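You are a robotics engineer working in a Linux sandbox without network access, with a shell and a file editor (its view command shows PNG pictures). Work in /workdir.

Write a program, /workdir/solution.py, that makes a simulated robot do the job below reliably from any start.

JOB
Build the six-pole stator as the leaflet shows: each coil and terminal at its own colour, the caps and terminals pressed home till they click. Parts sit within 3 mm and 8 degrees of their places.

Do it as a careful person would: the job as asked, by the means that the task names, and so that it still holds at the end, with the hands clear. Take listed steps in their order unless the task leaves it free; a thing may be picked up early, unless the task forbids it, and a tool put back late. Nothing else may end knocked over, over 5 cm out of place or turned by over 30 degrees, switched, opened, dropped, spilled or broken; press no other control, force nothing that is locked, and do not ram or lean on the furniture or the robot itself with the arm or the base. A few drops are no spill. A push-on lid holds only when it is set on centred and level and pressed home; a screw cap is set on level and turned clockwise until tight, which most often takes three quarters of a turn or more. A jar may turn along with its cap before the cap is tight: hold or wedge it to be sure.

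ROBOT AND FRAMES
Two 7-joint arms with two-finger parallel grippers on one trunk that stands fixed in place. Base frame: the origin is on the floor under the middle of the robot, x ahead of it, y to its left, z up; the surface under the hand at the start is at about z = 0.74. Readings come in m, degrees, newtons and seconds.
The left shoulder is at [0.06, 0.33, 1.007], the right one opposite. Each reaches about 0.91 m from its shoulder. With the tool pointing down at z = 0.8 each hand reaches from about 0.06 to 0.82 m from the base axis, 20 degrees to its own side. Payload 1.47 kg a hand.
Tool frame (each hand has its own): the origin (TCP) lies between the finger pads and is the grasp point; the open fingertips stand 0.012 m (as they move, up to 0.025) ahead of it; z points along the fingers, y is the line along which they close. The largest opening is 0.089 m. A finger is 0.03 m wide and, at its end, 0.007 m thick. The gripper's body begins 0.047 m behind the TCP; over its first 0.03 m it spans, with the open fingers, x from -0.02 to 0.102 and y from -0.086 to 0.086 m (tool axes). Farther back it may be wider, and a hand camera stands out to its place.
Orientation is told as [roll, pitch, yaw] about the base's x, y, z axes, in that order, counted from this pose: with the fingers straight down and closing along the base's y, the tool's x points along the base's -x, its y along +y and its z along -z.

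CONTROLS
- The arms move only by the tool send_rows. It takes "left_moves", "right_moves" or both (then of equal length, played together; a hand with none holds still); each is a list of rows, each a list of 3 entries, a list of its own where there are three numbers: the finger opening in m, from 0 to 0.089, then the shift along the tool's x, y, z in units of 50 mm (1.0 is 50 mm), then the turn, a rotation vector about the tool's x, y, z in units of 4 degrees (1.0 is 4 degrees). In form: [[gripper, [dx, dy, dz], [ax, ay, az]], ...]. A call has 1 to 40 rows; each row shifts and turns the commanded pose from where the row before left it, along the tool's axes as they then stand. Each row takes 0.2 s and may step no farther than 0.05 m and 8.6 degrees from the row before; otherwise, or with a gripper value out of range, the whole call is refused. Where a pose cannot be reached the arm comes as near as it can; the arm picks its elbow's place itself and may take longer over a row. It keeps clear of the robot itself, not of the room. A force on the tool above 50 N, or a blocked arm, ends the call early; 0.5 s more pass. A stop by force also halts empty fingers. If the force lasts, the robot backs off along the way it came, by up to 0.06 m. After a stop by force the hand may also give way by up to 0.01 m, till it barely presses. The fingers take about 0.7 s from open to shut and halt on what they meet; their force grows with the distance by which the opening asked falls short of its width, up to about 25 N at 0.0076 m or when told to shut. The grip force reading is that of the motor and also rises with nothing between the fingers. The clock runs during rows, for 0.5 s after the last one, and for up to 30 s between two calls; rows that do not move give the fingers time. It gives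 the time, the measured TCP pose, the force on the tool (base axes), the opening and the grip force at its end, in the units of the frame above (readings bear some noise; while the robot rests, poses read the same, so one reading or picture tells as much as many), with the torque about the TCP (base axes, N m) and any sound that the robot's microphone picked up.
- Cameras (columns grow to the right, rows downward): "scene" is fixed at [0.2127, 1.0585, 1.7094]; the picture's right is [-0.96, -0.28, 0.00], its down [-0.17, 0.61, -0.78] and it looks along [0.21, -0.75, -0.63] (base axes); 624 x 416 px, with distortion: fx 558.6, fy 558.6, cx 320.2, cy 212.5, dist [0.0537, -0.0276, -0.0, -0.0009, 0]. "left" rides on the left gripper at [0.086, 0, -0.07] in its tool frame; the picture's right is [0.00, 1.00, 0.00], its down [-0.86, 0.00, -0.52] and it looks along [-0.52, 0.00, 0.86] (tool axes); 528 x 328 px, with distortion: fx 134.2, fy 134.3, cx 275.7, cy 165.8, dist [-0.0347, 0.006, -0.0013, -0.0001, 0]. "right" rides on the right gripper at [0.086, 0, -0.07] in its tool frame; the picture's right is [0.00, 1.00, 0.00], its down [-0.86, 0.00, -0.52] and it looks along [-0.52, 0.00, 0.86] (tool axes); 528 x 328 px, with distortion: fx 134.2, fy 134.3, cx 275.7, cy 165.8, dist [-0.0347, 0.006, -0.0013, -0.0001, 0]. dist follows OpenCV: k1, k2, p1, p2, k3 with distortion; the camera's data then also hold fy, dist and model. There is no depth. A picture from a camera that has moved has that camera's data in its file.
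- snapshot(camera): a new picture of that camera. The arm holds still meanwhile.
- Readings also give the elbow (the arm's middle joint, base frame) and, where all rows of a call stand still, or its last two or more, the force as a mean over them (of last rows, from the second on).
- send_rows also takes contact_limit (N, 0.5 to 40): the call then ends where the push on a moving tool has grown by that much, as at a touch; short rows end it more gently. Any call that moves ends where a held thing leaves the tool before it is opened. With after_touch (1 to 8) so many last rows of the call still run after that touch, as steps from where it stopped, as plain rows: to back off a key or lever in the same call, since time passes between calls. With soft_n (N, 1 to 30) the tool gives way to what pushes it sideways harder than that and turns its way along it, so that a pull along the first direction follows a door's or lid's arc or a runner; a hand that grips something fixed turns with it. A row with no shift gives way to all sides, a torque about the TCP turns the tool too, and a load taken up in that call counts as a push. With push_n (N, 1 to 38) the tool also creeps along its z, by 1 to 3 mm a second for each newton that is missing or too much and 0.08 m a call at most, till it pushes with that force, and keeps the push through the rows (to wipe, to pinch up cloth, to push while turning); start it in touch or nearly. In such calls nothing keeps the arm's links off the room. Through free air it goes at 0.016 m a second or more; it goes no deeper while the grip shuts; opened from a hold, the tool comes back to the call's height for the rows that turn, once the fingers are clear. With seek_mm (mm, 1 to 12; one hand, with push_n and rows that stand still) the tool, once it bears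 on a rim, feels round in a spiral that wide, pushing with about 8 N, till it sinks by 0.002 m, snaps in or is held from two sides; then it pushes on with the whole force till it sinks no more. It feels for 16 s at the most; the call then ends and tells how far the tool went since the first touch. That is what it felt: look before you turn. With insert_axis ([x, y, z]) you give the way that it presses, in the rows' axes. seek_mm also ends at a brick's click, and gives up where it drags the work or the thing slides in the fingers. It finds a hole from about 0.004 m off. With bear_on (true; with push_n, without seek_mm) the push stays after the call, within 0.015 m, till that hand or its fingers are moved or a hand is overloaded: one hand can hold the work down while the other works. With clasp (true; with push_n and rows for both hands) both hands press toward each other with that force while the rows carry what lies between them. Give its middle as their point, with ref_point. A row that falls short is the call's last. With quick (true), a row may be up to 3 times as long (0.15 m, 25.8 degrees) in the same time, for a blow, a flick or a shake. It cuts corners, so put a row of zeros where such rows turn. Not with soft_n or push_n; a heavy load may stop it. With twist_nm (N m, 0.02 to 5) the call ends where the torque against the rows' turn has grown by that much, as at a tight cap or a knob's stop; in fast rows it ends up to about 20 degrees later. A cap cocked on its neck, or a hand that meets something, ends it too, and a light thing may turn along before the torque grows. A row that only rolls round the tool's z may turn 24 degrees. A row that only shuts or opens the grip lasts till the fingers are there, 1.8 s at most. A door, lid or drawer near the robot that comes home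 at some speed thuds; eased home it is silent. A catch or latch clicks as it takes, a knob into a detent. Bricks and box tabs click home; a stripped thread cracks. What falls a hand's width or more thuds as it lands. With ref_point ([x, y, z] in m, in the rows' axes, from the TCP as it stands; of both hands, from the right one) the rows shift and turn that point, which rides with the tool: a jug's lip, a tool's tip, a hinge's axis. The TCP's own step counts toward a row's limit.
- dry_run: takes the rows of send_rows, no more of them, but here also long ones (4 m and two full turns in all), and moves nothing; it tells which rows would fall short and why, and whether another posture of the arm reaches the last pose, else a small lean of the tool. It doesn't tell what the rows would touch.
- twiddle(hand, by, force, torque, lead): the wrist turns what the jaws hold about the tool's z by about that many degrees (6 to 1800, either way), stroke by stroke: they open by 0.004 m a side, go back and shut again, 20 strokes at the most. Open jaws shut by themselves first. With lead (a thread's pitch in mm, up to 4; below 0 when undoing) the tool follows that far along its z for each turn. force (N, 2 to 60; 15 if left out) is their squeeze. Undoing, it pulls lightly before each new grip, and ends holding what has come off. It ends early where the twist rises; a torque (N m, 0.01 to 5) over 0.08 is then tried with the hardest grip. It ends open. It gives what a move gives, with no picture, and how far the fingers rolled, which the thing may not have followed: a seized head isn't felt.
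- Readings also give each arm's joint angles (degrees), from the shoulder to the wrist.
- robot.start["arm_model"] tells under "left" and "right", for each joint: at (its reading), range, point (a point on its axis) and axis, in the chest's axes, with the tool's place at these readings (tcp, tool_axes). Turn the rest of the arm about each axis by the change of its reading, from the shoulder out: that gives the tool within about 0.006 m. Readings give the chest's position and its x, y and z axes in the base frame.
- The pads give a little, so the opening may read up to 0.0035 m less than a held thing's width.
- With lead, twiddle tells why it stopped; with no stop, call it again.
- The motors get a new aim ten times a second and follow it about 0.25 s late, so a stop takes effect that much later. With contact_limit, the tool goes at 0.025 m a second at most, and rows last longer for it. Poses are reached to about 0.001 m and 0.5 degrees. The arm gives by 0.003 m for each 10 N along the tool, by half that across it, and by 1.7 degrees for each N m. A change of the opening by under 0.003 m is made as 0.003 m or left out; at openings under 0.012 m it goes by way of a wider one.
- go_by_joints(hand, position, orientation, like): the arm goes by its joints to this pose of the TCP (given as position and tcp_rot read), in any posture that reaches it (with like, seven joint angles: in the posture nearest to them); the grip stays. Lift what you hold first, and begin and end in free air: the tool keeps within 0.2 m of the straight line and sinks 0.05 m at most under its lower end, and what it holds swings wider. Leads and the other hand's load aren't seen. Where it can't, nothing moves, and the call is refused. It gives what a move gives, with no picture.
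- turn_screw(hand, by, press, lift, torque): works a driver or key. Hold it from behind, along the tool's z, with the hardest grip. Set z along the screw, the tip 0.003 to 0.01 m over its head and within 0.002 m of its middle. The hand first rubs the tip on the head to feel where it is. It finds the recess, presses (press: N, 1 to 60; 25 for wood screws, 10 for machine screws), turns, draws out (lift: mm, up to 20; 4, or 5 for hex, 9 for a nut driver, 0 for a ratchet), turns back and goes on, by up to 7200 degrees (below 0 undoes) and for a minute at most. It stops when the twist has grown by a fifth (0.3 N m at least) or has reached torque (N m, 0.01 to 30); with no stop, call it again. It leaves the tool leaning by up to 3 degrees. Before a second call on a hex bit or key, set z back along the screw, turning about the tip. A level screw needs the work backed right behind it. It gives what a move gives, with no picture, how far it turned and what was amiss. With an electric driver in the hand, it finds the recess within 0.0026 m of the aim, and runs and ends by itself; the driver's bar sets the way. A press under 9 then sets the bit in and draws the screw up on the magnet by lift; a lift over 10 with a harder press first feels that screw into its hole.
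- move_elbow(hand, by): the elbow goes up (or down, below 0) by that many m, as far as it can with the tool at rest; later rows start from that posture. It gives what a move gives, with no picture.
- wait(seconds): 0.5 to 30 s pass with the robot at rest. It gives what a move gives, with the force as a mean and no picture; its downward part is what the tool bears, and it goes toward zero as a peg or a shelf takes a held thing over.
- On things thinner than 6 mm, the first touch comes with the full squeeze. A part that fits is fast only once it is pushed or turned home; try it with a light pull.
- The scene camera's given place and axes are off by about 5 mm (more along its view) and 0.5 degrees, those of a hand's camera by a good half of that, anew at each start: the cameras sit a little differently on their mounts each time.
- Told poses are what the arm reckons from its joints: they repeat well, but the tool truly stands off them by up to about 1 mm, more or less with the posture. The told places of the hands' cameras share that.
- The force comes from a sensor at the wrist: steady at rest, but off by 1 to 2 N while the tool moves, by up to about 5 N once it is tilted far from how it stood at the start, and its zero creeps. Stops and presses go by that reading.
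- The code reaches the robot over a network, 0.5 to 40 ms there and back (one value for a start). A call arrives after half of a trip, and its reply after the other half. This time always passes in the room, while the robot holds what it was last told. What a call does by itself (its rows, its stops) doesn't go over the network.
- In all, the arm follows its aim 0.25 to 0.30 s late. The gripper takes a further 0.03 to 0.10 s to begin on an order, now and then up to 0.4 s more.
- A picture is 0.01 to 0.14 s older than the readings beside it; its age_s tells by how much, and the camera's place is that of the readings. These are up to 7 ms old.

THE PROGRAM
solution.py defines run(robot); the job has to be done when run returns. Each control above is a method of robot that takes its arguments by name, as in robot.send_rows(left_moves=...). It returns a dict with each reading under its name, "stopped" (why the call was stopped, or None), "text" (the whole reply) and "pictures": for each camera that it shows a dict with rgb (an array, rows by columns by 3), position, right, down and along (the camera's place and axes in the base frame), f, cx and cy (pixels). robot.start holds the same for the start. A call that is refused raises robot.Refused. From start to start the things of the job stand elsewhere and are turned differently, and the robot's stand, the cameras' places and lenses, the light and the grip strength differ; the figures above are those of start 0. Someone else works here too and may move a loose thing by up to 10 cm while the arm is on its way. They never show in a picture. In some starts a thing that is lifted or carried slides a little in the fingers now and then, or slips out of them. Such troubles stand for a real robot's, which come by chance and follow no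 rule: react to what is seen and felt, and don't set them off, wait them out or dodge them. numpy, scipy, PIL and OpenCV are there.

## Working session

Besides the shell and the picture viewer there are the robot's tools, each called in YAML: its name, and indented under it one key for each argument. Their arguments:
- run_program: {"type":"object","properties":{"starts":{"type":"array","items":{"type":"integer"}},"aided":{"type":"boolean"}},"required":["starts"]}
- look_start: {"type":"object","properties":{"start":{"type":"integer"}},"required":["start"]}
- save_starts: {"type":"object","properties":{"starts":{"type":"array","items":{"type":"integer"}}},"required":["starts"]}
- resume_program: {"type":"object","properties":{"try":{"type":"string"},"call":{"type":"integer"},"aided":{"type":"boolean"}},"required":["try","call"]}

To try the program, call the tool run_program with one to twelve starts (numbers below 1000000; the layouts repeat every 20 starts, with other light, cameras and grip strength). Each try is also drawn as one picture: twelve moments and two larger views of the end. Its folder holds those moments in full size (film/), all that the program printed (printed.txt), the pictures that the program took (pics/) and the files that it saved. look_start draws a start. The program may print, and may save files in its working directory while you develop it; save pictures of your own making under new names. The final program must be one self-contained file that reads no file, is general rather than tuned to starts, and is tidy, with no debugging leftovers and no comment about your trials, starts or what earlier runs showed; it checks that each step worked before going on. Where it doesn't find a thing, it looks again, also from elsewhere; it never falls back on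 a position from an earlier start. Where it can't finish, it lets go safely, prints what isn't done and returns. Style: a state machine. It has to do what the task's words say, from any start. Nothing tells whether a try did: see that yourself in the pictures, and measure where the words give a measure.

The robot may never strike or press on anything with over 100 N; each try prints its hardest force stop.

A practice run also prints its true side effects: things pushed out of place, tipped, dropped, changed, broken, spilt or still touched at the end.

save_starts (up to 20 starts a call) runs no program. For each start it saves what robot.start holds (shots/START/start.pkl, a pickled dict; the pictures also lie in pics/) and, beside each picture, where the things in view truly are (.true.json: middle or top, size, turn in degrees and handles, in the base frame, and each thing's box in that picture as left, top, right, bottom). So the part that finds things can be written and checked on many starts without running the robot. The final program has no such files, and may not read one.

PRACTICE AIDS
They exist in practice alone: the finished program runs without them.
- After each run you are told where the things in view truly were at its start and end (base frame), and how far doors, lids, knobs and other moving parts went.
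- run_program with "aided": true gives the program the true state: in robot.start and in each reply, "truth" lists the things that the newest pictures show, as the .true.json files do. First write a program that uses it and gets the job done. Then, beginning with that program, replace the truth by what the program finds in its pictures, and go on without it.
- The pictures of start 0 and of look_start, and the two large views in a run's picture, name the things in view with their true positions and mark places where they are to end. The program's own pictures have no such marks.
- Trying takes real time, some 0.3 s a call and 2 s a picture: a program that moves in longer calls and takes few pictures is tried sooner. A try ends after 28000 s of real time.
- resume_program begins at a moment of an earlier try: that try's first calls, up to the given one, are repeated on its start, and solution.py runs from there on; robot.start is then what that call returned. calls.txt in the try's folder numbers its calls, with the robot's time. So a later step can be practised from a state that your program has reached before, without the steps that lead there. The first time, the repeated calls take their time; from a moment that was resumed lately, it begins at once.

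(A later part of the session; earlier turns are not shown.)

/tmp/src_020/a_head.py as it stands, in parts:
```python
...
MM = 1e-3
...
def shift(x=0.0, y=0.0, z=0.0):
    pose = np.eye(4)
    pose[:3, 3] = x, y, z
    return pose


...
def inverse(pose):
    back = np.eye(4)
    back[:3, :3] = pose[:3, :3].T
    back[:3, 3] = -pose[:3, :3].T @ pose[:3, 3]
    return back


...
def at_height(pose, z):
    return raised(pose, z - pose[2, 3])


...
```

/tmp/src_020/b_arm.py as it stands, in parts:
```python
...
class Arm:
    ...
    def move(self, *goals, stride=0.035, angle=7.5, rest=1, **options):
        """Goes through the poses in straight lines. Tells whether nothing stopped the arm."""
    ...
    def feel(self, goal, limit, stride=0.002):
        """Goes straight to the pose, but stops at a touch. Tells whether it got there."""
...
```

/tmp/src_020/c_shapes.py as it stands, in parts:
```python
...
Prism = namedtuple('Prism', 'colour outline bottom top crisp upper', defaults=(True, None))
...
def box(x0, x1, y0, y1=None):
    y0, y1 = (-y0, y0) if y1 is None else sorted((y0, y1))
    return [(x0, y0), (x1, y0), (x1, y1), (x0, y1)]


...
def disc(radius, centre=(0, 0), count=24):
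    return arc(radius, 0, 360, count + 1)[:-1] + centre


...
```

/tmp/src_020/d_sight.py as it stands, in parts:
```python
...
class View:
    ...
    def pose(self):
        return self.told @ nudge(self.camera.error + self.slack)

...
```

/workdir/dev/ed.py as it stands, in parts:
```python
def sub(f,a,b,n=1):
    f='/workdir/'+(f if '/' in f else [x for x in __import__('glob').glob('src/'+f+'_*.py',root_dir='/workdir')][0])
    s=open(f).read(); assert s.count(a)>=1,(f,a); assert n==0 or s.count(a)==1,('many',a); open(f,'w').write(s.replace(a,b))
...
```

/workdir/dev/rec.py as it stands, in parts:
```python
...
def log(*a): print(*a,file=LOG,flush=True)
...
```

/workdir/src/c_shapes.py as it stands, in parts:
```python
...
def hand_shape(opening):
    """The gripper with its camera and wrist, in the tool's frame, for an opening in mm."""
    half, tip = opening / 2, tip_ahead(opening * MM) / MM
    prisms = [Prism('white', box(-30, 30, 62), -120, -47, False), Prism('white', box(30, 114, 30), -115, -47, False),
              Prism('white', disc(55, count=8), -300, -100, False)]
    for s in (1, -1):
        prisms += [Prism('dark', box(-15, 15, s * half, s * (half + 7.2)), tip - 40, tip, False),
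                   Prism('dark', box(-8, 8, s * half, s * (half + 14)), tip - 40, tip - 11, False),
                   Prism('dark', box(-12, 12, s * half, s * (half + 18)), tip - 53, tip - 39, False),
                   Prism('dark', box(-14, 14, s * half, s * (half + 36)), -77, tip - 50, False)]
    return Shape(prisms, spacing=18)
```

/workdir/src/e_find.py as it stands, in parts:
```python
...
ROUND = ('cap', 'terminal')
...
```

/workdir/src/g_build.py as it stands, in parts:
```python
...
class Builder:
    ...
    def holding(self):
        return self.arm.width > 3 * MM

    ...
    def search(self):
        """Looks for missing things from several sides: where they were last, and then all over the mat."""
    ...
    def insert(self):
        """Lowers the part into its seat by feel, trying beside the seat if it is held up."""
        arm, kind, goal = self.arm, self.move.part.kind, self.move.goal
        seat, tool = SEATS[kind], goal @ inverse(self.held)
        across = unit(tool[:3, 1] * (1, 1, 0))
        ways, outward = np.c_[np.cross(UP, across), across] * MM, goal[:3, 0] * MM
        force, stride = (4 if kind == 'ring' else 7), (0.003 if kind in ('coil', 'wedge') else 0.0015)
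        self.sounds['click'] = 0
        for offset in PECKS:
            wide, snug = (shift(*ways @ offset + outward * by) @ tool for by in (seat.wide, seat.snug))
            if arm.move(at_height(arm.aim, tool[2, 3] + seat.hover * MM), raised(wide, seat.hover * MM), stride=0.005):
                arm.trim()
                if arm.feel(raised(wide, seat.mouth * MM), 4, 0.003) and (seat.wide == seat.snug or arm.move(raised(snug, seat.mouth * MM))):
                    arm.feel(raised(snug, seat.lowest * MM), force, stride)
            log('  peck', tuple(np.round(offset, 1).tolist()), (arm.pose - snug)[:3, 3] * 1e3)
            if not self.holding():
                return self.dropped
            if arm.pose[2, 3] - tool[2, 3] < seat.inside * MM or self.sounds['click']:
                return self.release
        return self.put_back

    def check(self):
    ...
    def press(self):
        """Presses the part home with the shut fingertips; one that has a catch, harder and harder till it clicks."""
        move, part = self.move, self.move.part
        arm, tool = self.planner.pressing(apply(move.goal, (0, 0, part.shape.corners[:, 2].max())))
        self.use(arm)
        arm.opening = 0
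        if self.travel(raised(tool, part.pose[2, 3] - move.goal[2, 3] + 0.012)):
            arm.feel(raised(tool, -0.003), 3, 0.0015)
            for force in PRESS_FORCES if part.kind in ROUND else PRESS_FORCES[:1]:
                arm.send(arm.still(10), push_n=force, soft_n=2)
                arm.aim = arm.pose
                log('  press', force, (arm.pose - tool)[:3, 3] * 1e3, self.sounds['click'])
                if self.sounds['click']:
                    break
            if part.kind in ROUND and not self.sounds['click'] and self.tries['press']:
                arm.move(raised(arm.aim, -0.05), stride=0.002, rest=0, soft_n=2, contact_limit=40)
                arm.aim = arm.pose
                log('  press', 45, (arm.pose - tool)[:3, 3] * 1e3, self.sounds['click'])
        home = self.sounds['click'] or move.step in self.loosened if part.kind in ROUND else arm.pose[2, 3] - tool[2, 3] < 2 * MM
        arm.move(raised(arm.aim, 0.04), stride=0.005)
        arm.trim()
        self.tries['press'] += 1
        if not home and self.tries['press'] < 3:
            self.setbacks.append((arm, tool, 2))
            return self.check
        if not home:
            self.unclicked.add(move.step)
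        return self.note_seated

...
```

```bash
cd /workdir; cat dev/rec.py dev/p_drop.py dev/lib.py dev/ed.py; cat /tmp/t32.py /tmp/t35.py /tmp/t45.py /tmp/v.py; ls runs | tail -30
```

```text
# ---- dev recorder
import pickle, time as _time, traceback
np.set_printoptions(precision=1,suppress=True,linewidth=190)
SHOTS=[]; STATE=['start']
def fmt(t):
    p=t.pose; tilt=np.degrees(np.arccos(np.clip(p[2,2],-1,1)))
    return f'{str(t):16s} {p[0,3]*1e3:7.1f} {p[1,3]*1e3:7.1f} {p[2,3]*1e3-740:5.1f} yaw {heading(p[:3,0]) if tilt<45 else heading(-p[:3,2]):6.1f} tilt {tilt:5.1f}'
LOG=open('log.txt','w')
def log(*a): print(*a,file=LOG,flush=True)
def off_nominal(b):
    d=b.held@b.move.grasp.tool; return (apply(d,(0,0,0.02))-(0,0,0.02))*1e3,np.degrees(rotvec(d))
class Spy:
    def __init__(s,robot): s.r=robot; s.start=robot.start; s.Refused=robot.Refused; s.last=robot.start; s.n=0
    def snapshot(s,camera):
        r=s.r.snapshot(camera=camera); s.n+=1; b=s.b
        SHOTS.append(dict(tag=STATE[0],cam=camera,pic=r['pictures'][camera],truth=r.get('truth'),last={k:v for k,v in s.last.items() if k not in('pictures','truth')},
            error=b.cameras[b.arm].error.copy(),held=b.held,part=b.move and (b.move.part.kind,b.move.part.colour,b.move.part.pose,b.move.grasp.tool,b.move.goal,b.move.step and tuple(b.move.step)),things=[(t.kind,t.colour,t.pose.copy()) for t in b.things]))
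        log(f'   [{s.n}] shot {len(SHOTS)-1}'); return r
    def __getattr__(s,name):
        f=getattr(s.r,name)
        def g(**k):
            s.n+=1
            try: r=f(**k)
            except s.Refused as e: log('REFUSED',name,e); raise
            if name=='dry_run': return r
            s.last=r; h=k.get('hand') or ('left' if 'left_moves' in k else 'right')
            ex=[l for l in r['text'].split('\n') if not l.startswith(('left_','right_','chest','time','stopped','left joints','right joints'))]
            log(f"   [{s.n}] {name[:4]} {h[0]} t{r['time']:.0f} n{len(k.get(h+'_moves',[]))}",np.array(r[h+'_position'])*1e3,r[h+'_tcp_rot'],'F',r[h+'_contact_force'],'w',round(r[h+'_width']*1e3,1),(r['stopped'] or '')[:60],*ex)
            return r
        return g
def run(robot):
    pickle.dump({k:v for k,v in robot.start.items()},open('start.pkl','wb'))
    spy=Spy(robot); b=spy.b=Builder(spy); state=b.survey
    if 'prepare' in globals(): state=prepare(b) or state
    try:
        while state:
            STATE[0]=state.__name__; log('STATE',STATE[0],getattr(b,'move',None) and (str(b.move.part),b.move.step and b.move.step.angle)); t=_time.process_time(); state=state()
            if _time.process_time()-t>3: log('   cpu',round(_time.process_time()-t,1))
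            if STATE[0] in('survey','search'):
                for t in b.things: log('  ',fmt(t))
                log('missing',b.missing(),b.mat.ravel()*1e3,[(c.error[:3]*1e3,np.degrees(c.error[3:])*10) for c in b.cameras.values()])
                if STATE[0]=='survey': pickle.dump(dict(things=[(t.kind,t.colour,t.pose) for t in b.things],mat=b.mat,errors={a.side:c.error for a,c in b.cameras.items()}),open('world.pkl','wb'))
    except Exception: log(traceback.format_exc()); print(traceback.format_exc()[-600:])
    pickle.dump(SHOTS,open('shots.pkl','wb'))

# ---- dev: forced drops
DROP_P=dict(coil=0.5,wedge=0.4,ring=0.8,cap=0.4,terminal=0.4); DROP_RANGE=(0.15,1.0)
def prepare(b):
    rng=np.random.default_rng(int(abs(b.arms[0].pose[0,3])*1e5)+int(abs(b.cameras[b.arms[0]].focal[0])*100)); done=set(); plain=b.carry; search=b.search
    def carry():
        m=b.move; arm=b.arm
        if m.step and m.step not in done and not b.tries['search']:
            done.add(m.step)
            if rng.random()<DROP_P[m.part.kind]:
                hover=raised(m.goal@inverse(b.held),SEATS[m.part.kind].hover*MM)
                path=b.planner.route(arm,hover,apply(b.held,m.part.shape.corners))[:-1]
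                rows=[r for g in path for r in arm.rows_to(g,0.035,7.5)]
                k=min(len(rows)-1,3+int((len(rows)-3)*rng.uniform(*DROP_RANGE)))
                rows=[list(r) for r in rows[:k+2]]
                for r in rows[k:]: r[0]=min(0.089,arm.width+0.025)
                rows+=[[rows[-1][0],[0,0,0],[0,0,0]]]*3
                for f in range(0,len(rows),40): arm.send(rows[f:f+40])
                arm.aim=arm.pose; arm.grip(0); log('FORCED DROP',m.part,(arm.pose@b.held)[:3,3]*1e3-b.one('housing').pose[:3,3]*1e3)
                return b.dropped
        return plain()
    def search2():
        return b.finish if b.tries['search']>=5 else search()
    search2.__name__='search'; b.carry=carry; b.search=search2
import sys,pickle,json,time,glob,os
sys.path.insert(0,'/workdir/dev')
from mont import mont
for f in sorted(glob.glob('/workdir/src/[a-y]_*.py')): exec(compile(open(f).read(),f,'exec'))
np.set_printoptions(precision=2,suppress=True,linewidth=190)
def load(run):
    S=pickle.load(open(f'/workdir/runs/{run}/shots.pkl','rb')); cams={}
    p=f'/workdir/runs/{run}/start.pkl'
    if os.path.exists(p):
        st=pickle.load(open(p,'rb'))
        for h in ('left','right'): cams[h]=Camera(st['pictures'][h],tool_pose(st[h+'_position'],st[h+'_tcp_rot']))
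    for s in S:
        h=s['cam']; l=s['last']
        if h not in cams: cams[h]=Camera(s['pic'],tool_pose(l[h+'_position'],l[h+'_tcp_rot']))
    return S,cams
def view(S,cams,i):
    s=S[i]; return View(cams[s['cam']],s['pic'],s['last'][s['cam']+'_width'])
def truths(S):
    out=[]
    for s in S:
        for t in s['truth'] or []:
            n=t['name']; c=np.array(t['centre'])
            if any(np.linalg.norm(c-o[1])<0.004 for o in out): continue
            out.append((t,c))
    T=[]
    for t,c in out:
        n=t['name']; col=n.split('-')[0].split()[0]; P=shift(c[0],c[1],t['foot_top_z'][0])@turn('z',t['yaw'])
        if 'coil' in n: T.append(Thing('coil',col,P@shift(-0.0015)))
        elif 'wedge' in n: T.append(Thing('wedge','',P@shift(0.0011)))
        elif 'ring' in n: T.append(Thing('ring','',P@turn('z',90)))
        elif 'cap' in n: T.append(Thing('cap','',P))
        elif 'terminal' in n and t['size'][2]<0.02: T.append(Thing('terminal',col,P@shift(z=0.007)@turn('y',-90)@shift(z=-0.0185)))
    return T
def overlay(v,things,scale=3,crop=None,mask=True):
    im=cv2.resize(v.rgb.astype(np.uint8),None,fx=scale,fy=scale,interpolation=cv2.INTER_CUBIC)
    if mask:
        m=cv2.resize(v.covered.reshape(v.rgb.shape[:2]).astype(np.uint8),None,fx=scale,fy=scale,interpolation=cv2.INTER_NEAREST)
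        im[(m>0)&(cv2.erode(m,np.ones((3,3)))==0)]=(0,255,255)
    for t in things:
        v.hide_behind([o for o in things if o is not t])
        if hasattr(t.shape,'edge_points'):
            p,miss,r,w=v.edges(t,1.5); uv=v.camera.pixels(p)
        else:
            h=t.shape.hulls[0]; n=len(h)//2; pr=[(i,(i+1)%n) for i in range(n)]+[(i,i+n) for i in range(n)]
            uv=v.camera.pixels(apply(inverse(v.pose)@t.pose,np.concatenate([np.linspace(h[a],h[b],60) for a,b in pr]))); w=np.ones(len(uv)); miss=0*w
        for q,ww,m in zip(uv,w,miss):
            x,y=((q+0.5)*scale-0.5).round().astype(int)
            im[max(y,0):y+1+(scale>3),max(x,0):x+1+(scale>3)]=(0,255,0) if ww>0.1 and abs(m)<0.5 else (255,0,255)
    if crop is not None:
        c=v.camera.pixels(apply(inverse(v.pose),crop[0])); r=crop[1]
        im=cv2.getRectSubPix(im,(2*r*scale,2*r*scale),tuple(float(a) for a in ((c+0.5)*scale).round()))
    return im[::-1,::-1].copy()
def fmt(t):
    p=t.pose; tilt=np.degrees(np.arccos(np.clip(p[2,2],-1,1)))
    return f'{str(t):16s} {p[0,3]*1e3:7.1f} {p[1,3]*1e3:7.1f} {p[2,3]*1e3-740:5.1f} yaw {heading(p[:3,0]) if tilt<45 else heading(-p[:3,2]):6.1f} tilt {tilt:5.1f}'
def log(*a): pass
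def shot(S,cams,i):
    s=S[i]; cams[s['cam']].error=s['error']; v=view(S,cams,i); T=[Thing(*t) for t in s['things']]
    p=s.get('part') and Thing(*s['part'][:3])
    if p and s.get('held') is not None: p.pose=v.tool@s['held']
    return v,T,p
def bright(im,g=.6): return (255*(im/255.)**g).astype(np.uint8)
def sub(f,a,b,n=1):
    f='/workdir/'+(f if '/' in f else [x for x in __import__('glob').glob('src/'+f+'_*.py',root_dir='/workdir')][0])
    s=open(f).read(); assert s.count(a)>=1,(f,a); assert n==0 or s.count(a)==1,('many',a); open(f,'w').write(s.replace(a,b))
def cut(f,a,b,new):
    f='/workdir/'+(f if '/' in f else [x for x in __import__('glob').glob('src/'+f+'_*.py',root_dir='/workdir')][0])
    s=open(f).read(); i=s.index(a); j=s.index(b,i) if b else len(s); open(f,'w').write(s[:i]+new+s[j:])
exec(open('/workdir/dev/lib.py').read())
def builder(run,i):
    S,cams=load(run); st=pickle.load(open(f'/workdir/runs/{run}/start.pkl','rb')); w=pickle.load(open(f'/workdir/runs/{run}/world.pkl','rb'))
    b=Builder(type('R',(),dict(start=st))); b.mat=w['mat']; b.things=[Thing(*t) for t in S[i]['things']]; b.arm=b.arms[S[i]['cam']=='right']
    return b,S,cams
if __name__=='__main__':
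    b,S,cams=builder('016_start64',55); P=b.planner
    p=[t for t in b.things if t.kind=='coil' and not is_upright(t.pose)][0]; print(fmt(p),p.pose.round(2))
    pts=points_of(b.others(p))
    for g in grasps_for(p):
        t=p.pose@g.tool
        if lean_of(t)<66: print(tool_angles(t).round(),round(lean_of(g.tool)),round(g.width*1e3),round(g.cost,1),'own',round(clearance(g.tool,g.width+2*MM,p.shape.points)*1e3,1),P.taking(p,g,pts),[round(P.strain(a,t),1) for a in b.arms])
    print(np.array(P.free_spots(p)).T)
    v,T,_=shot(S,cams,58)
    cv2.imwrite('/tmp/a.png',np.hstack([bright(overlay(shot(S,cams,i)[0],[p]*(i%2),5,(p.centre,40),False)) for i in (58,59,60,61)])[...,::-1])
exec(open('/tmp/t32.py').read().split("if __name__")[0])
def chain(b,steps,verbose=True,most=6):
    out=[]; t0=time.time()
    for k in range(most):
        m=b.planner.plan(b.loose_parts(),steps)
        if m is None: out.append('NONE'); break
        a=tool_angles(m.part.pose@m.grasp.tool); g=m.goal@m.grasp.tool
        out.append(f"{m.part.kind[:2]}{m.arm.side[0].upper()} w{m.grasp.width*1e3:.0f} z{apply(m.grasp.tool,(0,0,.02))[2]*1e3:.0f} {lean_of(m.part.pose@m.grasp.tool):.0f}>{lean_of(g):.0f} {'SEAT' if m.step else 'up' if is_upright(m.goal) else 'ly'} c{m.cost:.1f}")
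        if m.step: break
        m.part.pose=m.goal; b.arm=m.arm
    return ' | '.join(out)+f'  ({time.time()-t0:.0f}s)'
def prep(run,i):
    b,S,cams=builder(run,i); h=b.one('housing')
    for steps in ORDER:
        for s in steps:
            if s.kind=='terminal' and np.linalg.norm((b.one('ring').centre-h.centre)[:2])>0.03: continue
            for t in b.things:
                if t.kind==s.kind and apart(t.pose,seat_pose(s,b.one(SEATS[s.kind].base)))[0]<0.006: b.seated[s]=Move(None,t,None,None,None,s,0)
    return b
if __name__=='__main__':
    b=prep('016_start64',55); print(chain(b,[s for s in ORDER[2] if s not in b.seated]))
    b=prep('016_start79',44); b.things=[t for t in b.things if not(t.colour=='green' and is_upright(t.pose) and t.kind=='coil')]; print(chain(b,ORDER[1]))
    rng=np.random.default_rng(1)
    for kind,colour,n in (('coil','yellow',0),('wedge','',3)):
      for trial in range(14):
        run=['016_start64','016_start67','016_start68','016_start70','016_start71','016_start79'][trial%6]
        w=pickle.load(open(f'/workdir/runs/{run}/world.pkl','rb')); st=pickle.load(open(f'/workdir/runs/{run}/start.pkl','rb'))
        b=Builder(type('R',(),dict(start=st))); b.things=[Thing(*t) for t in w['things']]; b.mat=w['mat']; b.arm=b.arms[0]; h=b.one('housing')
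        for steps in ORDER[:n]:
            for s in steps:
                p=[t for t in b.loose_parts() if (t.kind,t.colour)==(s.kind,s.colour)][0]; p.pose=seat_pose(s,h); b.seated[s]=Move(None,p,None,None,None,s,0)
        p=[t for t in b.things if (t.kind,t.colour)==(kind,colour)][0]; c=p.centre
        for q in b.others(p):
            if (q.kind,q.colour)==(kind,colour): q.colour='other'
        pts=points_of(b.others(p))
        while True:
            k=rng.integers(len(LOOKS[kind].fallen)); pos=c[:2]+(h.centre-c)[:2]*rng.uniform(0,.7)+rng.normal(size=2)*.03
            p.pose=shift(*pos)@turn('z',rng.uniform(0,360))@resting(p.shape,LOOKS[kind].fallen[k])
            if p.shape.gap(apply(inverse(p.pose),pts)).min()>0 and np.linalg.norm((p.centre-h.centre)[:2])>0.09: break
        print(kind,k,'gap',round(p.shape.gap(apply(inverse(p.pose),pts)).min()*1e3),chain(b,ORDER[n]),flush=True)
exec(open('/workdir/dev/lib.py').read())
ims=[]
for run in sorted(glob.glob('/workdir/runs/02[01]_*'))[:20]:
    st=pickle.load(open(run+'/start.pkl','rb')); pic=st['pictures']['scene']; cam=Camera(pic,np.eye(4)); P=camera_pose(pic)
    for side in ('left','right'):
        T=tool_pose(st[side+'_position'],st[side+'_tcp_rot']); eye=(inverse(T)@P)[:3,3]
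        s=5; im=cv2.resize(pic['rgb'],None,fx=s,fy=s,interpolation=cv2.INTER_CUBIC)
        for h in hand_shape(89).hulls[:3]:
            uv=(cam.pixels(apply(inverse(P)@T,h))+.5)*s; n=len(h)//2
            for i in range(n):
                for a,b in ((i,(i+1)%n),(i,i+n),(i+n,(i+1)%n+n)): cv2.line(im,tuple(uv[a].astype(int).tolist()),tuple(uv[b].astype(int).tolist()),(255,0,0),1)
        c=(cam.pixels(apply(inverse(P)@T,np.array([0.02,0,-0.09])))+.5)*s
        ims.append((side,np.linalg.norm(eye),eye,cv2.getRectSubPix(im,(640,640),tuple(float(x) for x in c))))
sel=[i for i in ims if i[0]=='left'][:6]
for i in sel: print(i[0],i[2])
cv2.imwrite('/tmp/a.png',np.vstack([np.hstack([i[3] for i in sel[k:k+3]]) for k in (0,3)])[...,::-1])
"""v.py RUN i j k [-s scale] [-r radius]: overlays"""
exec(open('/workdir/dev/lib.py').read())
a=sys.argv[1:]; opt=lambda k,d:(float(a[a.index(k)+1]) if k in a else d)
S,cams=load(a[0]); idx=[int(x) for x in itertools.takewhile(str.isdigit,a[1:])]; ims=[]; sc=int(opt('-s',3)); r=int(opt('-r',80))
for i in idx:
    v,T,p=shot(S,cams,i); T=[t for t in T if p is None or np.linalg.norm(t.centre-p.centre)>1e-4]
    c=np.array([opt('-x',0),opt('-y',0),opt('-z',780)])*MM if '-x' in a else p.centre
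    show=[] if '-n' in a else [t for t in T if t.kind!='leaflet' and np.linalg.norm(t.centre-c)<0.15]+([p] if '-p' not in a else [])
    ims.append(bright(overlay(v,show,sc,(c,r),False),.75))
n=int(opt('-c',4))
while len(ims)%n and len(ims)>n: ims.append(ims[0]*0)
cv2.imwrite('/tmp/a.png',np.vstack([np.hstack(ims[k:k+n]) for k in range(0,len(ims),n)])[...,::-1])
019_start123
019_start124
019_start125
019_start126
019_start127
019_start128
019_start129
019_start130
019_start131
020_start132
020_start133
020_start134
020_start135
020_start136
020_start137
020_start138
020_start139
020_start143
020_start145
020_start147
020_start148
021_start160
021_start161
021_start162
021_start163
021_start164
021_start165
021_start166
021_start167
mock
```

```bash
cd /workdir; cat > /tmp/e.py <<'EOF'
exec(open('/workdir/dev/ed.py').read())
sub('c',"""Prism('white', box(30, 114, 30), -115, -47, False),
              Prism('white', disc(55, count=8), -300, -100, False)]""","""Prism('white', box(30, 114, 30), -115, -47, False),
              Prism('white', disc(48, count=8), -100, -77, False), Prism('white', disc(55, count=8), -300, -100, False),
              Prism('dark', box(-62, -30, 25), -150, -75, False)]""")
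EOF
python3 /tmp/e.py; grep -n "cap" runs/021_start160/log.txt | head -40; cat dev/lg.py
```

```text
85:    found cap                567.2  -483.4   0.0 yaw   -3.4 tilt   0.0 0.9483016799810468
86:    found cap                634.7  -469.1   0.0 yaw    1.4 tilt   0.0 0.9474031634421558
87:    found cap                728.5  -459.4   0.0 yaw    2.9 tilt   0.0 0.9231979241492947
124:    added cap                567.4  -482.3   0.0 yaw    4.5 tilt   0.0 0.73
126:    added cap                635.5  -468.9   0.1 yaw   12.0 tilt   0.0 0.69
128:    added cap                728.7  -459.3   0.1 yaw   11.1 tilt   0.0 0.71
149:   cap                567.4  -482.3   0.0 yaw    4.5 tilt   0.0
150:   cap                635.5  -468.9   0.1 yaw   12.0 tilt   0.0
151:   cap                728.7  -459.3   0.1 yaw   11.1 tilt   0.0
210:   cap                567.4  -482.3   0.0 yaw    4.5 tilt   0.0
211:   cap                635.5  -468.9   0.1 yaw   12.0 tilt   0.0
212:   cap                728.7  -459.3   0.1 yaw   11.1 tilt   0.0
526:   cap                567.4  -482.3   0.0 yaw    4.5 tilt   0.0
527:   cap                635.5  -468.9   0.1 yaw   12.0 tilt   0.0
528:   cap                728.7  -459.3   0.1 yaw   11.1 tilt   0.0
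613:   cap                567.4  -482.3   0.0 yaw    4.5 tilt   0.0
614:   cap                635.5  -468.9   0.1 yaw   12.0 tilt   0.0
615:   cap                728.7  -459.3   0.1 yaw   11.1 tilt   0.0
710:   cap                567.4  -482.3   0.0 yaw    4.5 tilt   0.0
711:   cap                635.5  -468.9   0.1 yaw   12.0 tilt   0.0
712:   cap                728.7  -459.3   0.1 yaw   11.1 tilt   0.0
1014:   cap                567.4  -482.3   0.0 yaw    4.5 tilt   0.0
1015:   cap                635.5  -468.9   0.1 yaw   12.0 tilt   0.0
1016:   cap                728.7  -459.3   0.1 yaw   11.1 tilt   0.0
1100:  plan cap                635.5  -468.9   0.1 yaw   12.0 tilt   0.0 right Step(kind='cap', colour='', angle=0) cost 0.3 pick [ 0. -0. 12.] goal [646.2 -31.1 824. ] [ 0.   0.  -0.2]
1102:STATE approach ('cap', 0)
1112:  seen cap                636.3  -468.4   0.1 yaw    6.7 tilt   0.0 0.7864077669902912 (np.float64(0.9589055633651209), np.float64(249.8628025190335)) [0.9 5.4]
1113:STATE grasp ('cap', 0)
1122:STATE carry ('cap', 0)
1130:STATE align ('cap', 0)
1133:STATE insert ('cap', 0)
1139:STATE release ('cap', 0)
1142:STATE check ('cap', 0)
1147:STATE search ('cap', 0)
1160:    found cap                670.0   -19.3   0.0 yaw  -17.4 tilt   0.0 0.6969172020107444
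1162:    added cap                674.0   -16.7   7.5 yaw   31.3 tilt  90.0 0.68
1169:   cap                567.4  -482.3   0.0 yaw    4.5 tilt   0.0
1170:   cap                728.7  -459.3   0.1 yaw   11.1 tilt   0.0
1184:   cap                674.0   -16.7   7.5 yaw   31.3 tilt  90.0
1186:STATE choose ('cap', 0)
"""lg.py RUN [from_regex] [n] [-a]: compact log"""
import sys,re
a=[x for x in sys.argv[1:] if x!='-a']; full='-a' in sys.argv
L=open(f'/workdir/runs/{a[0]}/log.txt').read().split('\n'); on=len(a)<2; n=int(a[2]) if len(a)>2 else 80; out=[]; shots=''
for l in L:
    if not on and re.search(a[1],l): on=True
    if not on: continue
    l=re.sub(r'np\.float\d+\(([^)]*)\)',r'\1',l); l=re.sub(r'array\(([^)]*)\)',r'\1',l); l=re.sub(r'(\.\d\d)\d+',r'\1',l); l=re.sub(r'stops so far.*','',l); l=re.sub(r'stopped in row (\d+) \(\w+ hand\): the ',r'STOP\1 ',l)
    if re.match(r'   [a-z]',l) and 'gone' not in l or l.startswith('    p'): continue
    m=re.match(r'   \[(\d+)\] shot (\d+)',l)
    if m: shots+=f'#{m[2]}@{m[1]} '; continue
    if not full and (re.match(r'   \[',l) and not re.search('heard|passed|left the|block',l) or re.match(r'STATE (grasp|carry|release|approach|check|choose|insert|align|press)',l)): continue
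    l=re.sub(r'\s+',' ',l).replace('[ ','[').replace(',','').replace('force on the tool','').strip()
    out.append((shots+l)[:190]); shots=''
    if len(out)>=n: break
print('\n'.join(out))
```

```bash
cd /workdir; sed -n 1100,1200p runs/021_start160/log.txt | cut -c1-200 | grep -v "^   [a-z]"
```

```text
  plan cap                635.5  -468.9   0.1 yaw   12.0 tilt   0.0 right Step(kind='cap', colour='', angle=0) cost 0.3 pick [ 0. -0. 12.] goal [646.2 -31.1 824. ] [ 0.   0.  -0.2]
STATE approach ('cap', 0)
   [558] send r t1053 n37 [ 622.7 -471.5  865.7] [-0.1, 0.2, 11.8] F [0.1, 0.6, -1.3] w 28.9 
   [559] send r t1054 n4 [ 622.4 -470.9  941. ] [-0.1, 0.2, 11.9] F [0.1, 0.5, -1.2] w 28.9 
   [560] go_b r t1056 n0 [ 624.8 -471.7  940.2] [-0.2, 0.0, 11.9] F [0.1, 0.5, -1.5] w 28.9 
   [561] send r t1059 n13 [ 624.4 -470.4  865.4] [-0.2, 0.0, 11.9] F [0.1, 0.5, -1.2] w 28.9 
   [562] send r t1060 n2 [ 625.6 -470.8  865.2] [0.3, -0.3, 12.4] F [0.2, 0.2, -1.3] w 28.9 
   [563] shot 131
   [564] send r t1062 n11 [ 625.3 -470.8  810.1] [0.3, -0.2, 12.4] F [0.3, 0.4, -1.3] w 28.9 
   [565] shot 132
    refined [(1.78, 0.79)]
  seen cap                636.3  -468.4   0.1 yaw    6.7 tilt   0.0 0.7864077669902912 (np.float64(0.9589055633651209), np.float64(249.8628025190335)) [0.9 5.4]
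STATE grasp ('cap', 0)
   [566] send r t1064 n3 [ 626.3 -469.7  795.4] [0.3, -0.3, 12.4] F [0.1, 0.3, -1.2] w 28.9 
   [567] send r t1065 n2 [ 626.  -471.1  795.4] [0.1, 0.4, 11.9] F [0.0, 0.4, -1.4] w 28.9 
   [568] send r t1067 n7 [ 625.1 -470.9  770.2] [0.1, 0.4, 11.9] F [0.1, 0.4, -1.3] w 28.9 
   [569] send r t1067 n1 [ 625.2 -471.   770.5] [0.1, 0.4, 11.9] F [0.2, 0.2, -1.2] w 28.9 
   [570] send r t1069 n3 [ 625.2 -471.   770.4] [0.1, 0.4, 11.9] F [0.2, 0.2, -1.4] w 14.4 
   [571] shot 133
  held 0.5675675675675675 (np.float64(-0.05860343240145877), np.float64(165.52287185570458)) (array([-1. ,  0.5, -0.1]), array([-0.,  0.,  0.]))
   [572] send r t1070 n4 [ 625.3 -471.3  791.1] [0.1, 0.4, 11.9] F [0.1, 0.3, -1.5] w 14.4 
STATE carry ('cap', 0)
   [573] send r t1079 n40 [ 634.6 -104.5  866.4] [-0.2, 0.1, -58.1] F [0.1, 0.4, -1.2] w 14.0 
   [574] send r t1081 n9 [636.3 -31.2 877.1] [-0.1, 0.1, -0.5] F [0.1, 0.0, -1.3] w 14.0 
   [575] send r t1082 n3 [636.2 -30.8 939.9] [-0.2, 0.1, -0.6] F [0.1, 0.3, -1.6] w 14.0 
   [576] go_b r t1084 n0 [634.2 -30.8 940. ] [0.0, 0.0, -0.1] F [0.4, 0.1, -1.6] w 14.0 
   [577] send r t1087 n14 [636.  -31.6 876.5] [0.0, 0.0, -0.2] F [-0.1, 0.3, -1.4] w 14.0 
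   [578] send r t1088 n2 [635.9 -31.8 868.5] [0.0, 0.0, -0.2] F [0.0, 0.1, -1.1] w 14.0 
   [579] send r t1089 n2 [634.8 -30.4 870. ] [0.0, 0.0, -0.1] F [0.0, -0.1, -1.3] w 14.0 
STATE align ('cap', 0)
   [580] shot 134
  base [ 0.2  0.2 -0. ] housing            570.5   -30.6  -0.0 yaw   -0.0 tilt   0.0
STATE insert ('cap', 0)
   [581] send r t1090 n3 [634.9 -30.5 870. ] [0.0, 0.0, -0.2] F [-0.1, 0.0, -1.3] w 14.0 
   [582] send r t1091 n2 [636.  -30.7 868.8] [0.0, 0.0, -0.2] F [0.0, 0.2, -1.2] w 14.0 
   [583] send r t1092 n2 [636.1 -30.7 864.6] [0.0, 0.1, -0.2] F [0.1, 0.1, -1.2] w 14.0 
   [584] send r t1094 n8 [636.1 -30.3 854.3] [0.0, -0.1, -0.2] F [-0.3, -0.5, 1.6] w 14.0 
  peck (-0.4, 0.0) [0.7 0.3 0. ]
STATE release ('cap', 0)
   [585] send r t1096 n3 [636.  -30.3 852.3] [0.0, -0.1, -0.2] F [0.0, 0.2, -1.2] w 17.9  heard: thud
   [586] send r t1098 n7 [635.3 -30.1 907.6] [0.0, -0.1, -0.2] F [0.1, 0.1, -1.6] w 17.9 
STATE check ('cap', 0)
   [587] send r t1099 n3 [635.2 -30.  907.4] [0.0, -0.1, -0.2] F [0.1, 0.0, -1.5] w 59.5 
   [588] shot 135
  base [ 0.   0.  -0.1] housing            570.2   -30.8  -0.1 yaw   -0.2 tilt   0.0
  check 0.18269230769230768 (np.float64(-0.8572655066143715), np.float64(140.33549906570505)) [0.1 0.2 2.4] [-0.1  0.1  0. ]
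STATE search ('cap', 0)
   [589] send r t1103 n13 [646.9 -30.6 920.1] [0.0, -0.1, -0.2] F [-0.1, 0.4, -1.6] w 88.4 
   [590] send r t1104 n2 [646.8 -30.5 920.1] [0.0, -0.1, 0.3] F [-0.1, -0.1, -1.3] w 88.4 
   [591] shot 136
   [592] send r t1112 n40 [646.6 -30.6 920.2] [-0.2, 0.0, 129.7] F [-0.1, 0.1, -1.2] w 88.4 
   [593] send r t1114 n8 [646.2 -30.5 920.3] [-0.1, -0.1, 90.4] F [-0.1, 0.1, -1.2] w 88.4 
   [594] send r t1115 n2 [647.2 -31.2 919.8] [-0.1, -0.1, 89.9] F [0.0, 0.1, -1.4] w 88.4 
   [595] shot 137
   [596] send r t1120 n20 [646.2 -30.9 920.3] [0.0, -0.1, -180.0] F [0.3, 0.0, -1.3] w 88.4 
   [597] shot 138
   [598] send r t1124 n20 [646.8 -30.6 919.3] [-0.2, 0.0, -90.0] F [0.3, -0.1, -1.5] w 88.4 
   [599] send r t1125 n2 [646.2 -31.5 920. ] [0.2, -0.2, -90.0] F [0.2, -0.1, -1.6] w 88.4 
   [600] shot 139
    found cap                670.0   -19.3   0.0 yaw  -17.4 tilt   0.0 0.6969172020107444
    refined [(1.21, 0.48), (1.22, 0.5), (1.06, 0.57), (1.27, 0.6), (1.24, 0.59), (0.95, 0.37), (1.01, 0.42), (1.29, 0.68), (1.29, 0.68), (0.97, 0.39), (1.04, 0.45)]
    added cap                674.0   -16.7   7.5 yaw   31.3 tilt  90.0 0.68
missing [] [ 352. -620.  976.  556.] [(array([ 1.3, -1.7, -2.1]), array([ 1.9, -3.4, -0.3])), (array([-1.3,  0.8, -7.4]), array([-3.2,  1. ,  2.3]))]
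STATE choose ('cap', 0)
  plan cap                567.4  -482.3   0.0 yaw    4.5 tilt   0.0 right Step(kind='cap', colour='', angle=0) cost 0.3 pick [0.  0.  4.5] goal [646.2 -31.1 824. ] [ 0.   0.  -0.2]
STATE approach ('cap', 0)
   [601] send r t1144 n39 [ 556.5 -483.2  867. ] [0.0, -0.3, 4.3] F [0.2, 0.2, -1.4] w 29.3 
   [602] send r t1145 n4 [ 555.3 -483.3  939.3] [0.0, -0.3, 4.4] F [0.1, 0.4, -1.7] w 29.3 
   [603] go_b r t1148 n0 [ 557.2 -483.4  939.8] [0.1, -0.1, 4.6] F [0.3, 0.1, -1.6] w 29.3 
   [604] send r t1151 n13 [ 556.  -483.   865.3] [0.1, -0.1, 4.6] F [0.3, -0.1, -1.3] w 29.3 
   [605] send r t1152 n2 [ 556.9 -482.9  865.8] [-0.3, 0.1, 4.1] F [0.3, 0.1, -1.4] w 29.3 
   [606] shot 140
   [607] send r t1154 n11 [ 556.  -483.   810.3] [-0.3, 0.2, 4.1] F [0.4, 0.0, -1.3] w 29.3 
   [608] shot 141
    refined [(1.77, 0.78)]
  seen cap                568.1  -481.8   0.0 yaw    4.4 tilt   0.0 0.7788461538461539 (np.float64(0.9659803528145783), np.float64(247.3651860985685)) [0.8 0.1]
STATE grasp ('cap', 0)
```

```bash
cd /workdir; python3 /tmp/v.py 021_start160 133 134 135 -r 45 -s 6 -c 3; grep -A12 "STATE grasp ('cap'" runs/020_start13[2-5]/log.txt | grep held | cut -c1-170; grep -B6 "peck" runs/020_start132/log.txt | tail -60 | grep -B1 peck | cut -c1-150
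```

```text
runs/020_start132/log.txt-  held 0.21428571428571427 (np.float64(-0.24711810097248685), np.float64(245.59600358300108)) (array([ 0.1,  1. , -0.2]), array([-0., -0.,  0.])
runs/020_start132/log.txt-  held 0.15789473684210525 (np.float64(-0.23469643477030439), np.float64(217.23169606615446)) (array([0.3, 0.3, 1.1]), array([ 0.,  0., -0.]))
runs/020_start132/log.txt-  held 0.17073170731707318 (np.float64(-0.11579009070273479), np.float64(282.33565500287136)) (array([-0.5,  1. , -0.4]), array([0., 0., 0.]))
runs/020_start133/log.txt-  held 0.7045454545454546 (np.float64(-0.1956117072263452), np.float64(185.08222885237947)) (array([-0.7, -0.3,  0.3]), array([-0. , -0. ,  0.1]
runs/020_start133/log.txt-  held 0.6875 (np.float64(-0.13131980523050055), np.float64(183.51695620899176)) (array([-1. , -0. ,  0.3]), array([-0. ,  0. ,  0.1]))
runs/020_start133/log.txt-  held 0.6818181818181818 (np.float64(-0.2241417285945662), np.float64(177.39960057092802)) (array([-1. , -0.3,  0.5]), array([-0.,  0., -0.]))
runs/020_start134/log.txt-  held 0.6666666666666666 (np.float64(0.1935220758687857), np.float64(206.93783551441717)) (array([-3. , -0.2, -0.4]), array([ 0.,  0., -0.]))
runs/020_start134/log.txt-  held 0.5333333333333333 (np.float64(-0.265934792349082), np.float64(207.68723909697752)) (array([-0.7, -0.2, -0.1]), array([-0.,  0., -0.]))
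runs/020_start134/log.txt-  held 0.9148936170212766 (np.float64(0.9317759650391284), np.float64(256.5218869527003)) (array([-1. ,  0. , -0.5]), array([-0. ,  0.1,  0. ]))
runs/020_start135/log.txt-  held 0.5102040816326531 (np.float64(-0.005574793166951002), np.float64(234.13812544376964)) (array([ 0.8,  0. , -0.6]), array([ 0.,  0., -0.])
runs/020_start135/log.txt-  held 0.5306122448979592 (np.float64(0.0011323024637742932), np.float64(230.22755125892803)) (array([ 0.2,  0.3, -0.4]), array([-0.,  0.,  0.])
runs/020_start135/log.txt-  held 0.46511627906976744 (np.float64(-0.20869714910215287), np.float64(232.08967798481717)) (array([ 0.7,  0.6, -0.3]), array([ 0.,  0., -0.])
  peck (-0.4, 0.8) [-0.3 -0.1  0.7]
--
   [463] send r t846 n8 [495.4 -29.2 858.5] [0.2, -0.2, 150.2] F [-0.3, -0.3, 0.3] w 14.4 stopped in row 7 (right hand): the force on the tool changed
  peck (-0.4, 0.0) [-0.2  0.3  4.3]
--
   [466] send r t850 n8 [496.2 -29.3 859.1] [0.2, -0.3, 150.2] F [-0.5, 0.1, 0.2] w 14.4 stopped in row 7 (right hand): the force on the tool changed
  peck (0.7, 0.0) [-0.4  0.7  4.9]
--
   [470] send r t856 n8 [494.4 -29.5 854.5] [-0.1, 0.0, 150.5] F [-0.2, -2.1, 4.4] w 14.4 
  peck (-1.5, 0.0) [-0.3 -0.6  0.3]
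--
   [502] send r t909 n8 [395.8  37.  856.8] [-0.2, -15.1, -37.9] F [-0.8, 1.6, 2.7] w 14.7 
  peck (-0.4, 0.0) [0.4 1.  0.8]
--
   [535] send r t972 n12 [355.7 -67.5 851.2] [1.0, -45.0, 29.4] F [-1.0, 0.7, -1.0] w 14.1 stopped in row 11 (right hand): the force on the tool chang
  peck (-0.4, 0.0) [-0.3 -0.   2.8]
--
   [603] send r t1102 n12 [350.8 -19.  855.1] [-2.4, -30.4, -28.9] F [-0.4, 1.0, -0.6] w 13.6 stopped in row 12 (right hand): the force on the tool ch
  peck (-0.4, 0.0) [-0.3 -0.3  1.4]
--
   [656] send r t1194 n12 [365.5  13.7 865.7] [-2.0, -30.2, -58.7] F [0.3, 1.9, -1.5] w 14.1 stopped in row 7 (right hand): the force on the tool chan
  peck (-0.4, 0.0) [-0.2 -0.1 10.5]
--
   [660] send r t1200 n12 [365.3  14.6 866.2] [-1.8, -29.5, -58.8] F [-0.1, 1.7, -0.7] w 14.1 stopped in row 6 (right hand): the force on the tool cha
  peck (0.7, 0.0) [ 0.2 -0.1 11. ]
--
   [664] send r t1206 n12 [365.7  13.6 856.5] [-2.2, -30.0, -58.3] F [-0.4, 1.9, -0.4] w 14.1 stopped in row 12 (right hand): the force on the tool ch
  peck (-1.5, 0.0) [-0.5  0.8  1.3]
```

View /tmp/a.png

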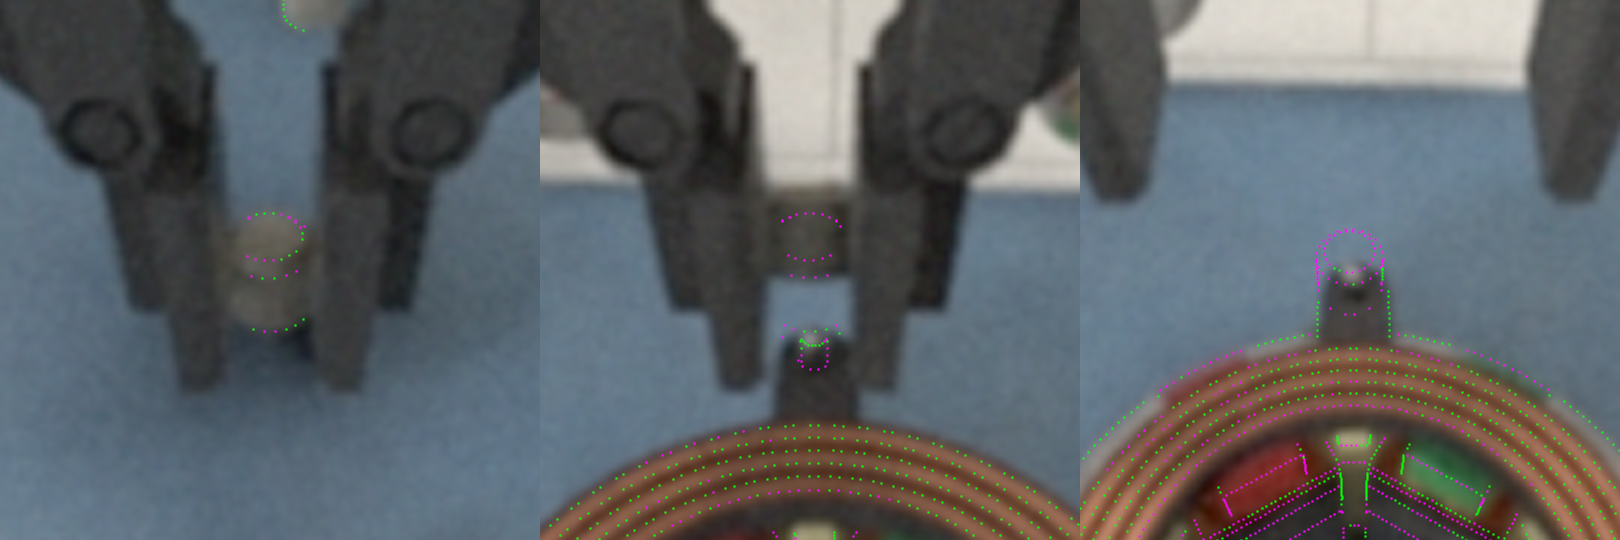

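```bash
cd /workdir; cat > /tmp/t46.py <<'EOF'
import re,glob,collections
C=collections.Counter()
for f in sorted(glob.glob('/workdir/runs/0[12]*_start*/log.txt')):
    run=f.split('/')[-2]
    if run<'019': continue
    L=open(f).read().split('\n'); st=None; w0=None; kind=None; fs=[]
    for l in L:
        m=re.match(r"STATE (\w+) (?:\('([a-z ]+)', (\S+)\))?",l)
        if m:
            if st=='carry' and w0 and w and w>3 and abs(w-w0)>0.25: print(run,kind,'w',w0,'->',w,m[1])
            if st=='grasp': w0=w
            st=m[1]; kind=m[2]
        m=re.search(r' w (\d+\.\d)',l)
        if m: w=float(m[1])
        m=re.match(r'  press (\d+) .* (\d)$',l)
        if m and m[2]!='0': fs.append(kind.split()[-1][0]+m[1]); C[kind.split()[-1],m[1]]+=1
print(sorted(C.items()))
EOF
python3 /tmp/t46.py
```

```text
019_start127 cap w 14.9 -> 14.4 align
019_start129 red terminal w 14.4 -> 14.0 align
020_start132 ring w 21.1 -> 21.6 align
020_start133 yellow terminal w 13.9 -> 13.6 align
020_start134 cap w 14.9 -> 14.4 align
020_start136 ring w 21.3 -> 21.7 align
020_start138 red terminal w 13.9 -> 13.6 align
020_start138 red terminal w 13.9 -> 13.6 set_down
020_start145 cap w 14.8 -> 14.4 align
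020_start145 cap w 14.8 -> 14.4 set_down
021_start160 ring w 21.6 -> 21.2 align
021_start160 cap w 14.4 -> 14.0 align
021_start162 yellow coil w 37.2 -> 36.8 set_down
[(('cap', '12'), 11), (('cap', '22'), 49), (('cap', '30'), 19), (('terminal', '12'), 25), (('terminal', '22'), 46)]
```

```bash
cd /workdir; cat > /tmp/e.py <<'EOF'
exec(open('/workdir/dev/ed.py').read())
sub('g',"""            if arm.pose[2, 3] - tool[2, 3] < seat.inside * MM or self.sounds['click']:
                return self.release
        return self.put_back
""","""            if self.sounds['click']:
                return self.release
            if arm.pose[2, 3] - tool[2, 3] < seat.inside * MM:
                return self.rattle if kind in ROUND else self.release
        return self.put_back

    def rattle(self):
        \"\"\"A small part that has slid in the fingers may have gone down beside its seat. Then nothing holds it from the side.\"\"\"
        arm, lowest = self.arm, (self.move.goal @ inverse(self.held))[2, 3] + 1.5 * MM
        middle = at_height(arm.aim, max(arm.pose[2, 3], lowest))
        arm.move(middle)
        free = arm.feel(middle @ shift(y=4 * MM), 4, 0.001)
        arm.move(middle)
        return self.dropped if not self.holding() else self.put_back if free else self.release
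""")
EOF
python3 /tmp/e.py
for r in 160 161 164; do echo == $r; grep -n "NONE\|FORCED" runs/021_start$r/log.txt | cut -c1-120 | tail -8; grep -c shot runs/021_start$r/log.txt; done
```

```text
== 160
495:FORCED DROP red coil [-94.1  77.7  85.3]
987:FORCED DROP ring [  22.7 -122.2  106.4]
1353:  NONE cap                674.0   -16.7   7.5 yaw   31.3 tilt  90.0
1398:  NONE cap                674.1   -16.9   7.5 yaw   29.6 tilt  90.0
1436:  NONE cap                662.2   -23.1   7.5 yaw -154.3 tilt  90.0
1478:  NONE cap                674.3   -16.8   7.5 yaw   29.3 tilt  90.0
1517:  NONE cap                662.9   -23.7   7.5 yaw -146.9 tilt  90.0
1560:  NONE cap                673.6   -16.3   7.5 yaw   34.8 tilt  90.0
176
== 161
805:FORCED DROP wedge [25.7 45.7 89.9]
1021:FORCED DROP wedge [-20.3 135.4  19.8]
1167:FORCED DROP ring [  2.4 -18.  107.1]
1519:FORCED DROP red terminal [ -79.2 -123.4   44.3]
1592:  NONE red terminal       386.0  -171.8   1.2 yaw   80.7 tilt   0.5
1791:FORCED DROP yellow terminal [-62.2 -49.2 129.7]
1852:  NONE yellow terminal    491.7    22.7  50.0 yaw  112.7 tilt  32.5
2090:  NONE yellow terminal    449.3   -95.4  72.6 yaw -152.4 tilt 106.6
264
== 164
1644:FORCED DROP cap [ 69.4 -54.8 106.4]
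1759:FORCED DROP cap [-52.  -56.6 105.6]
1885:  NONE cap                463.1   -57.9   0.0 yaw   -1.1 tilt   0.0
1927:  NONE cap                463.2   -57.7   0.1 yaw  -24.5 tilt   0.0
1968:  NONE cap                462.9   -57.6   0.0 yaw   -5.2 tilt   0.0
2009:  NONE cap                462.9   -57.7   0.0 yaw  -24.4 tilt   0.0
2050:  NONE cap                462.9   -57.8   0.1 yaw    8.5 tilt   0.0
2091:  NONE cap                463.1   -57.8   0.0 yaw   -4.4 tilt   0.0
232
```

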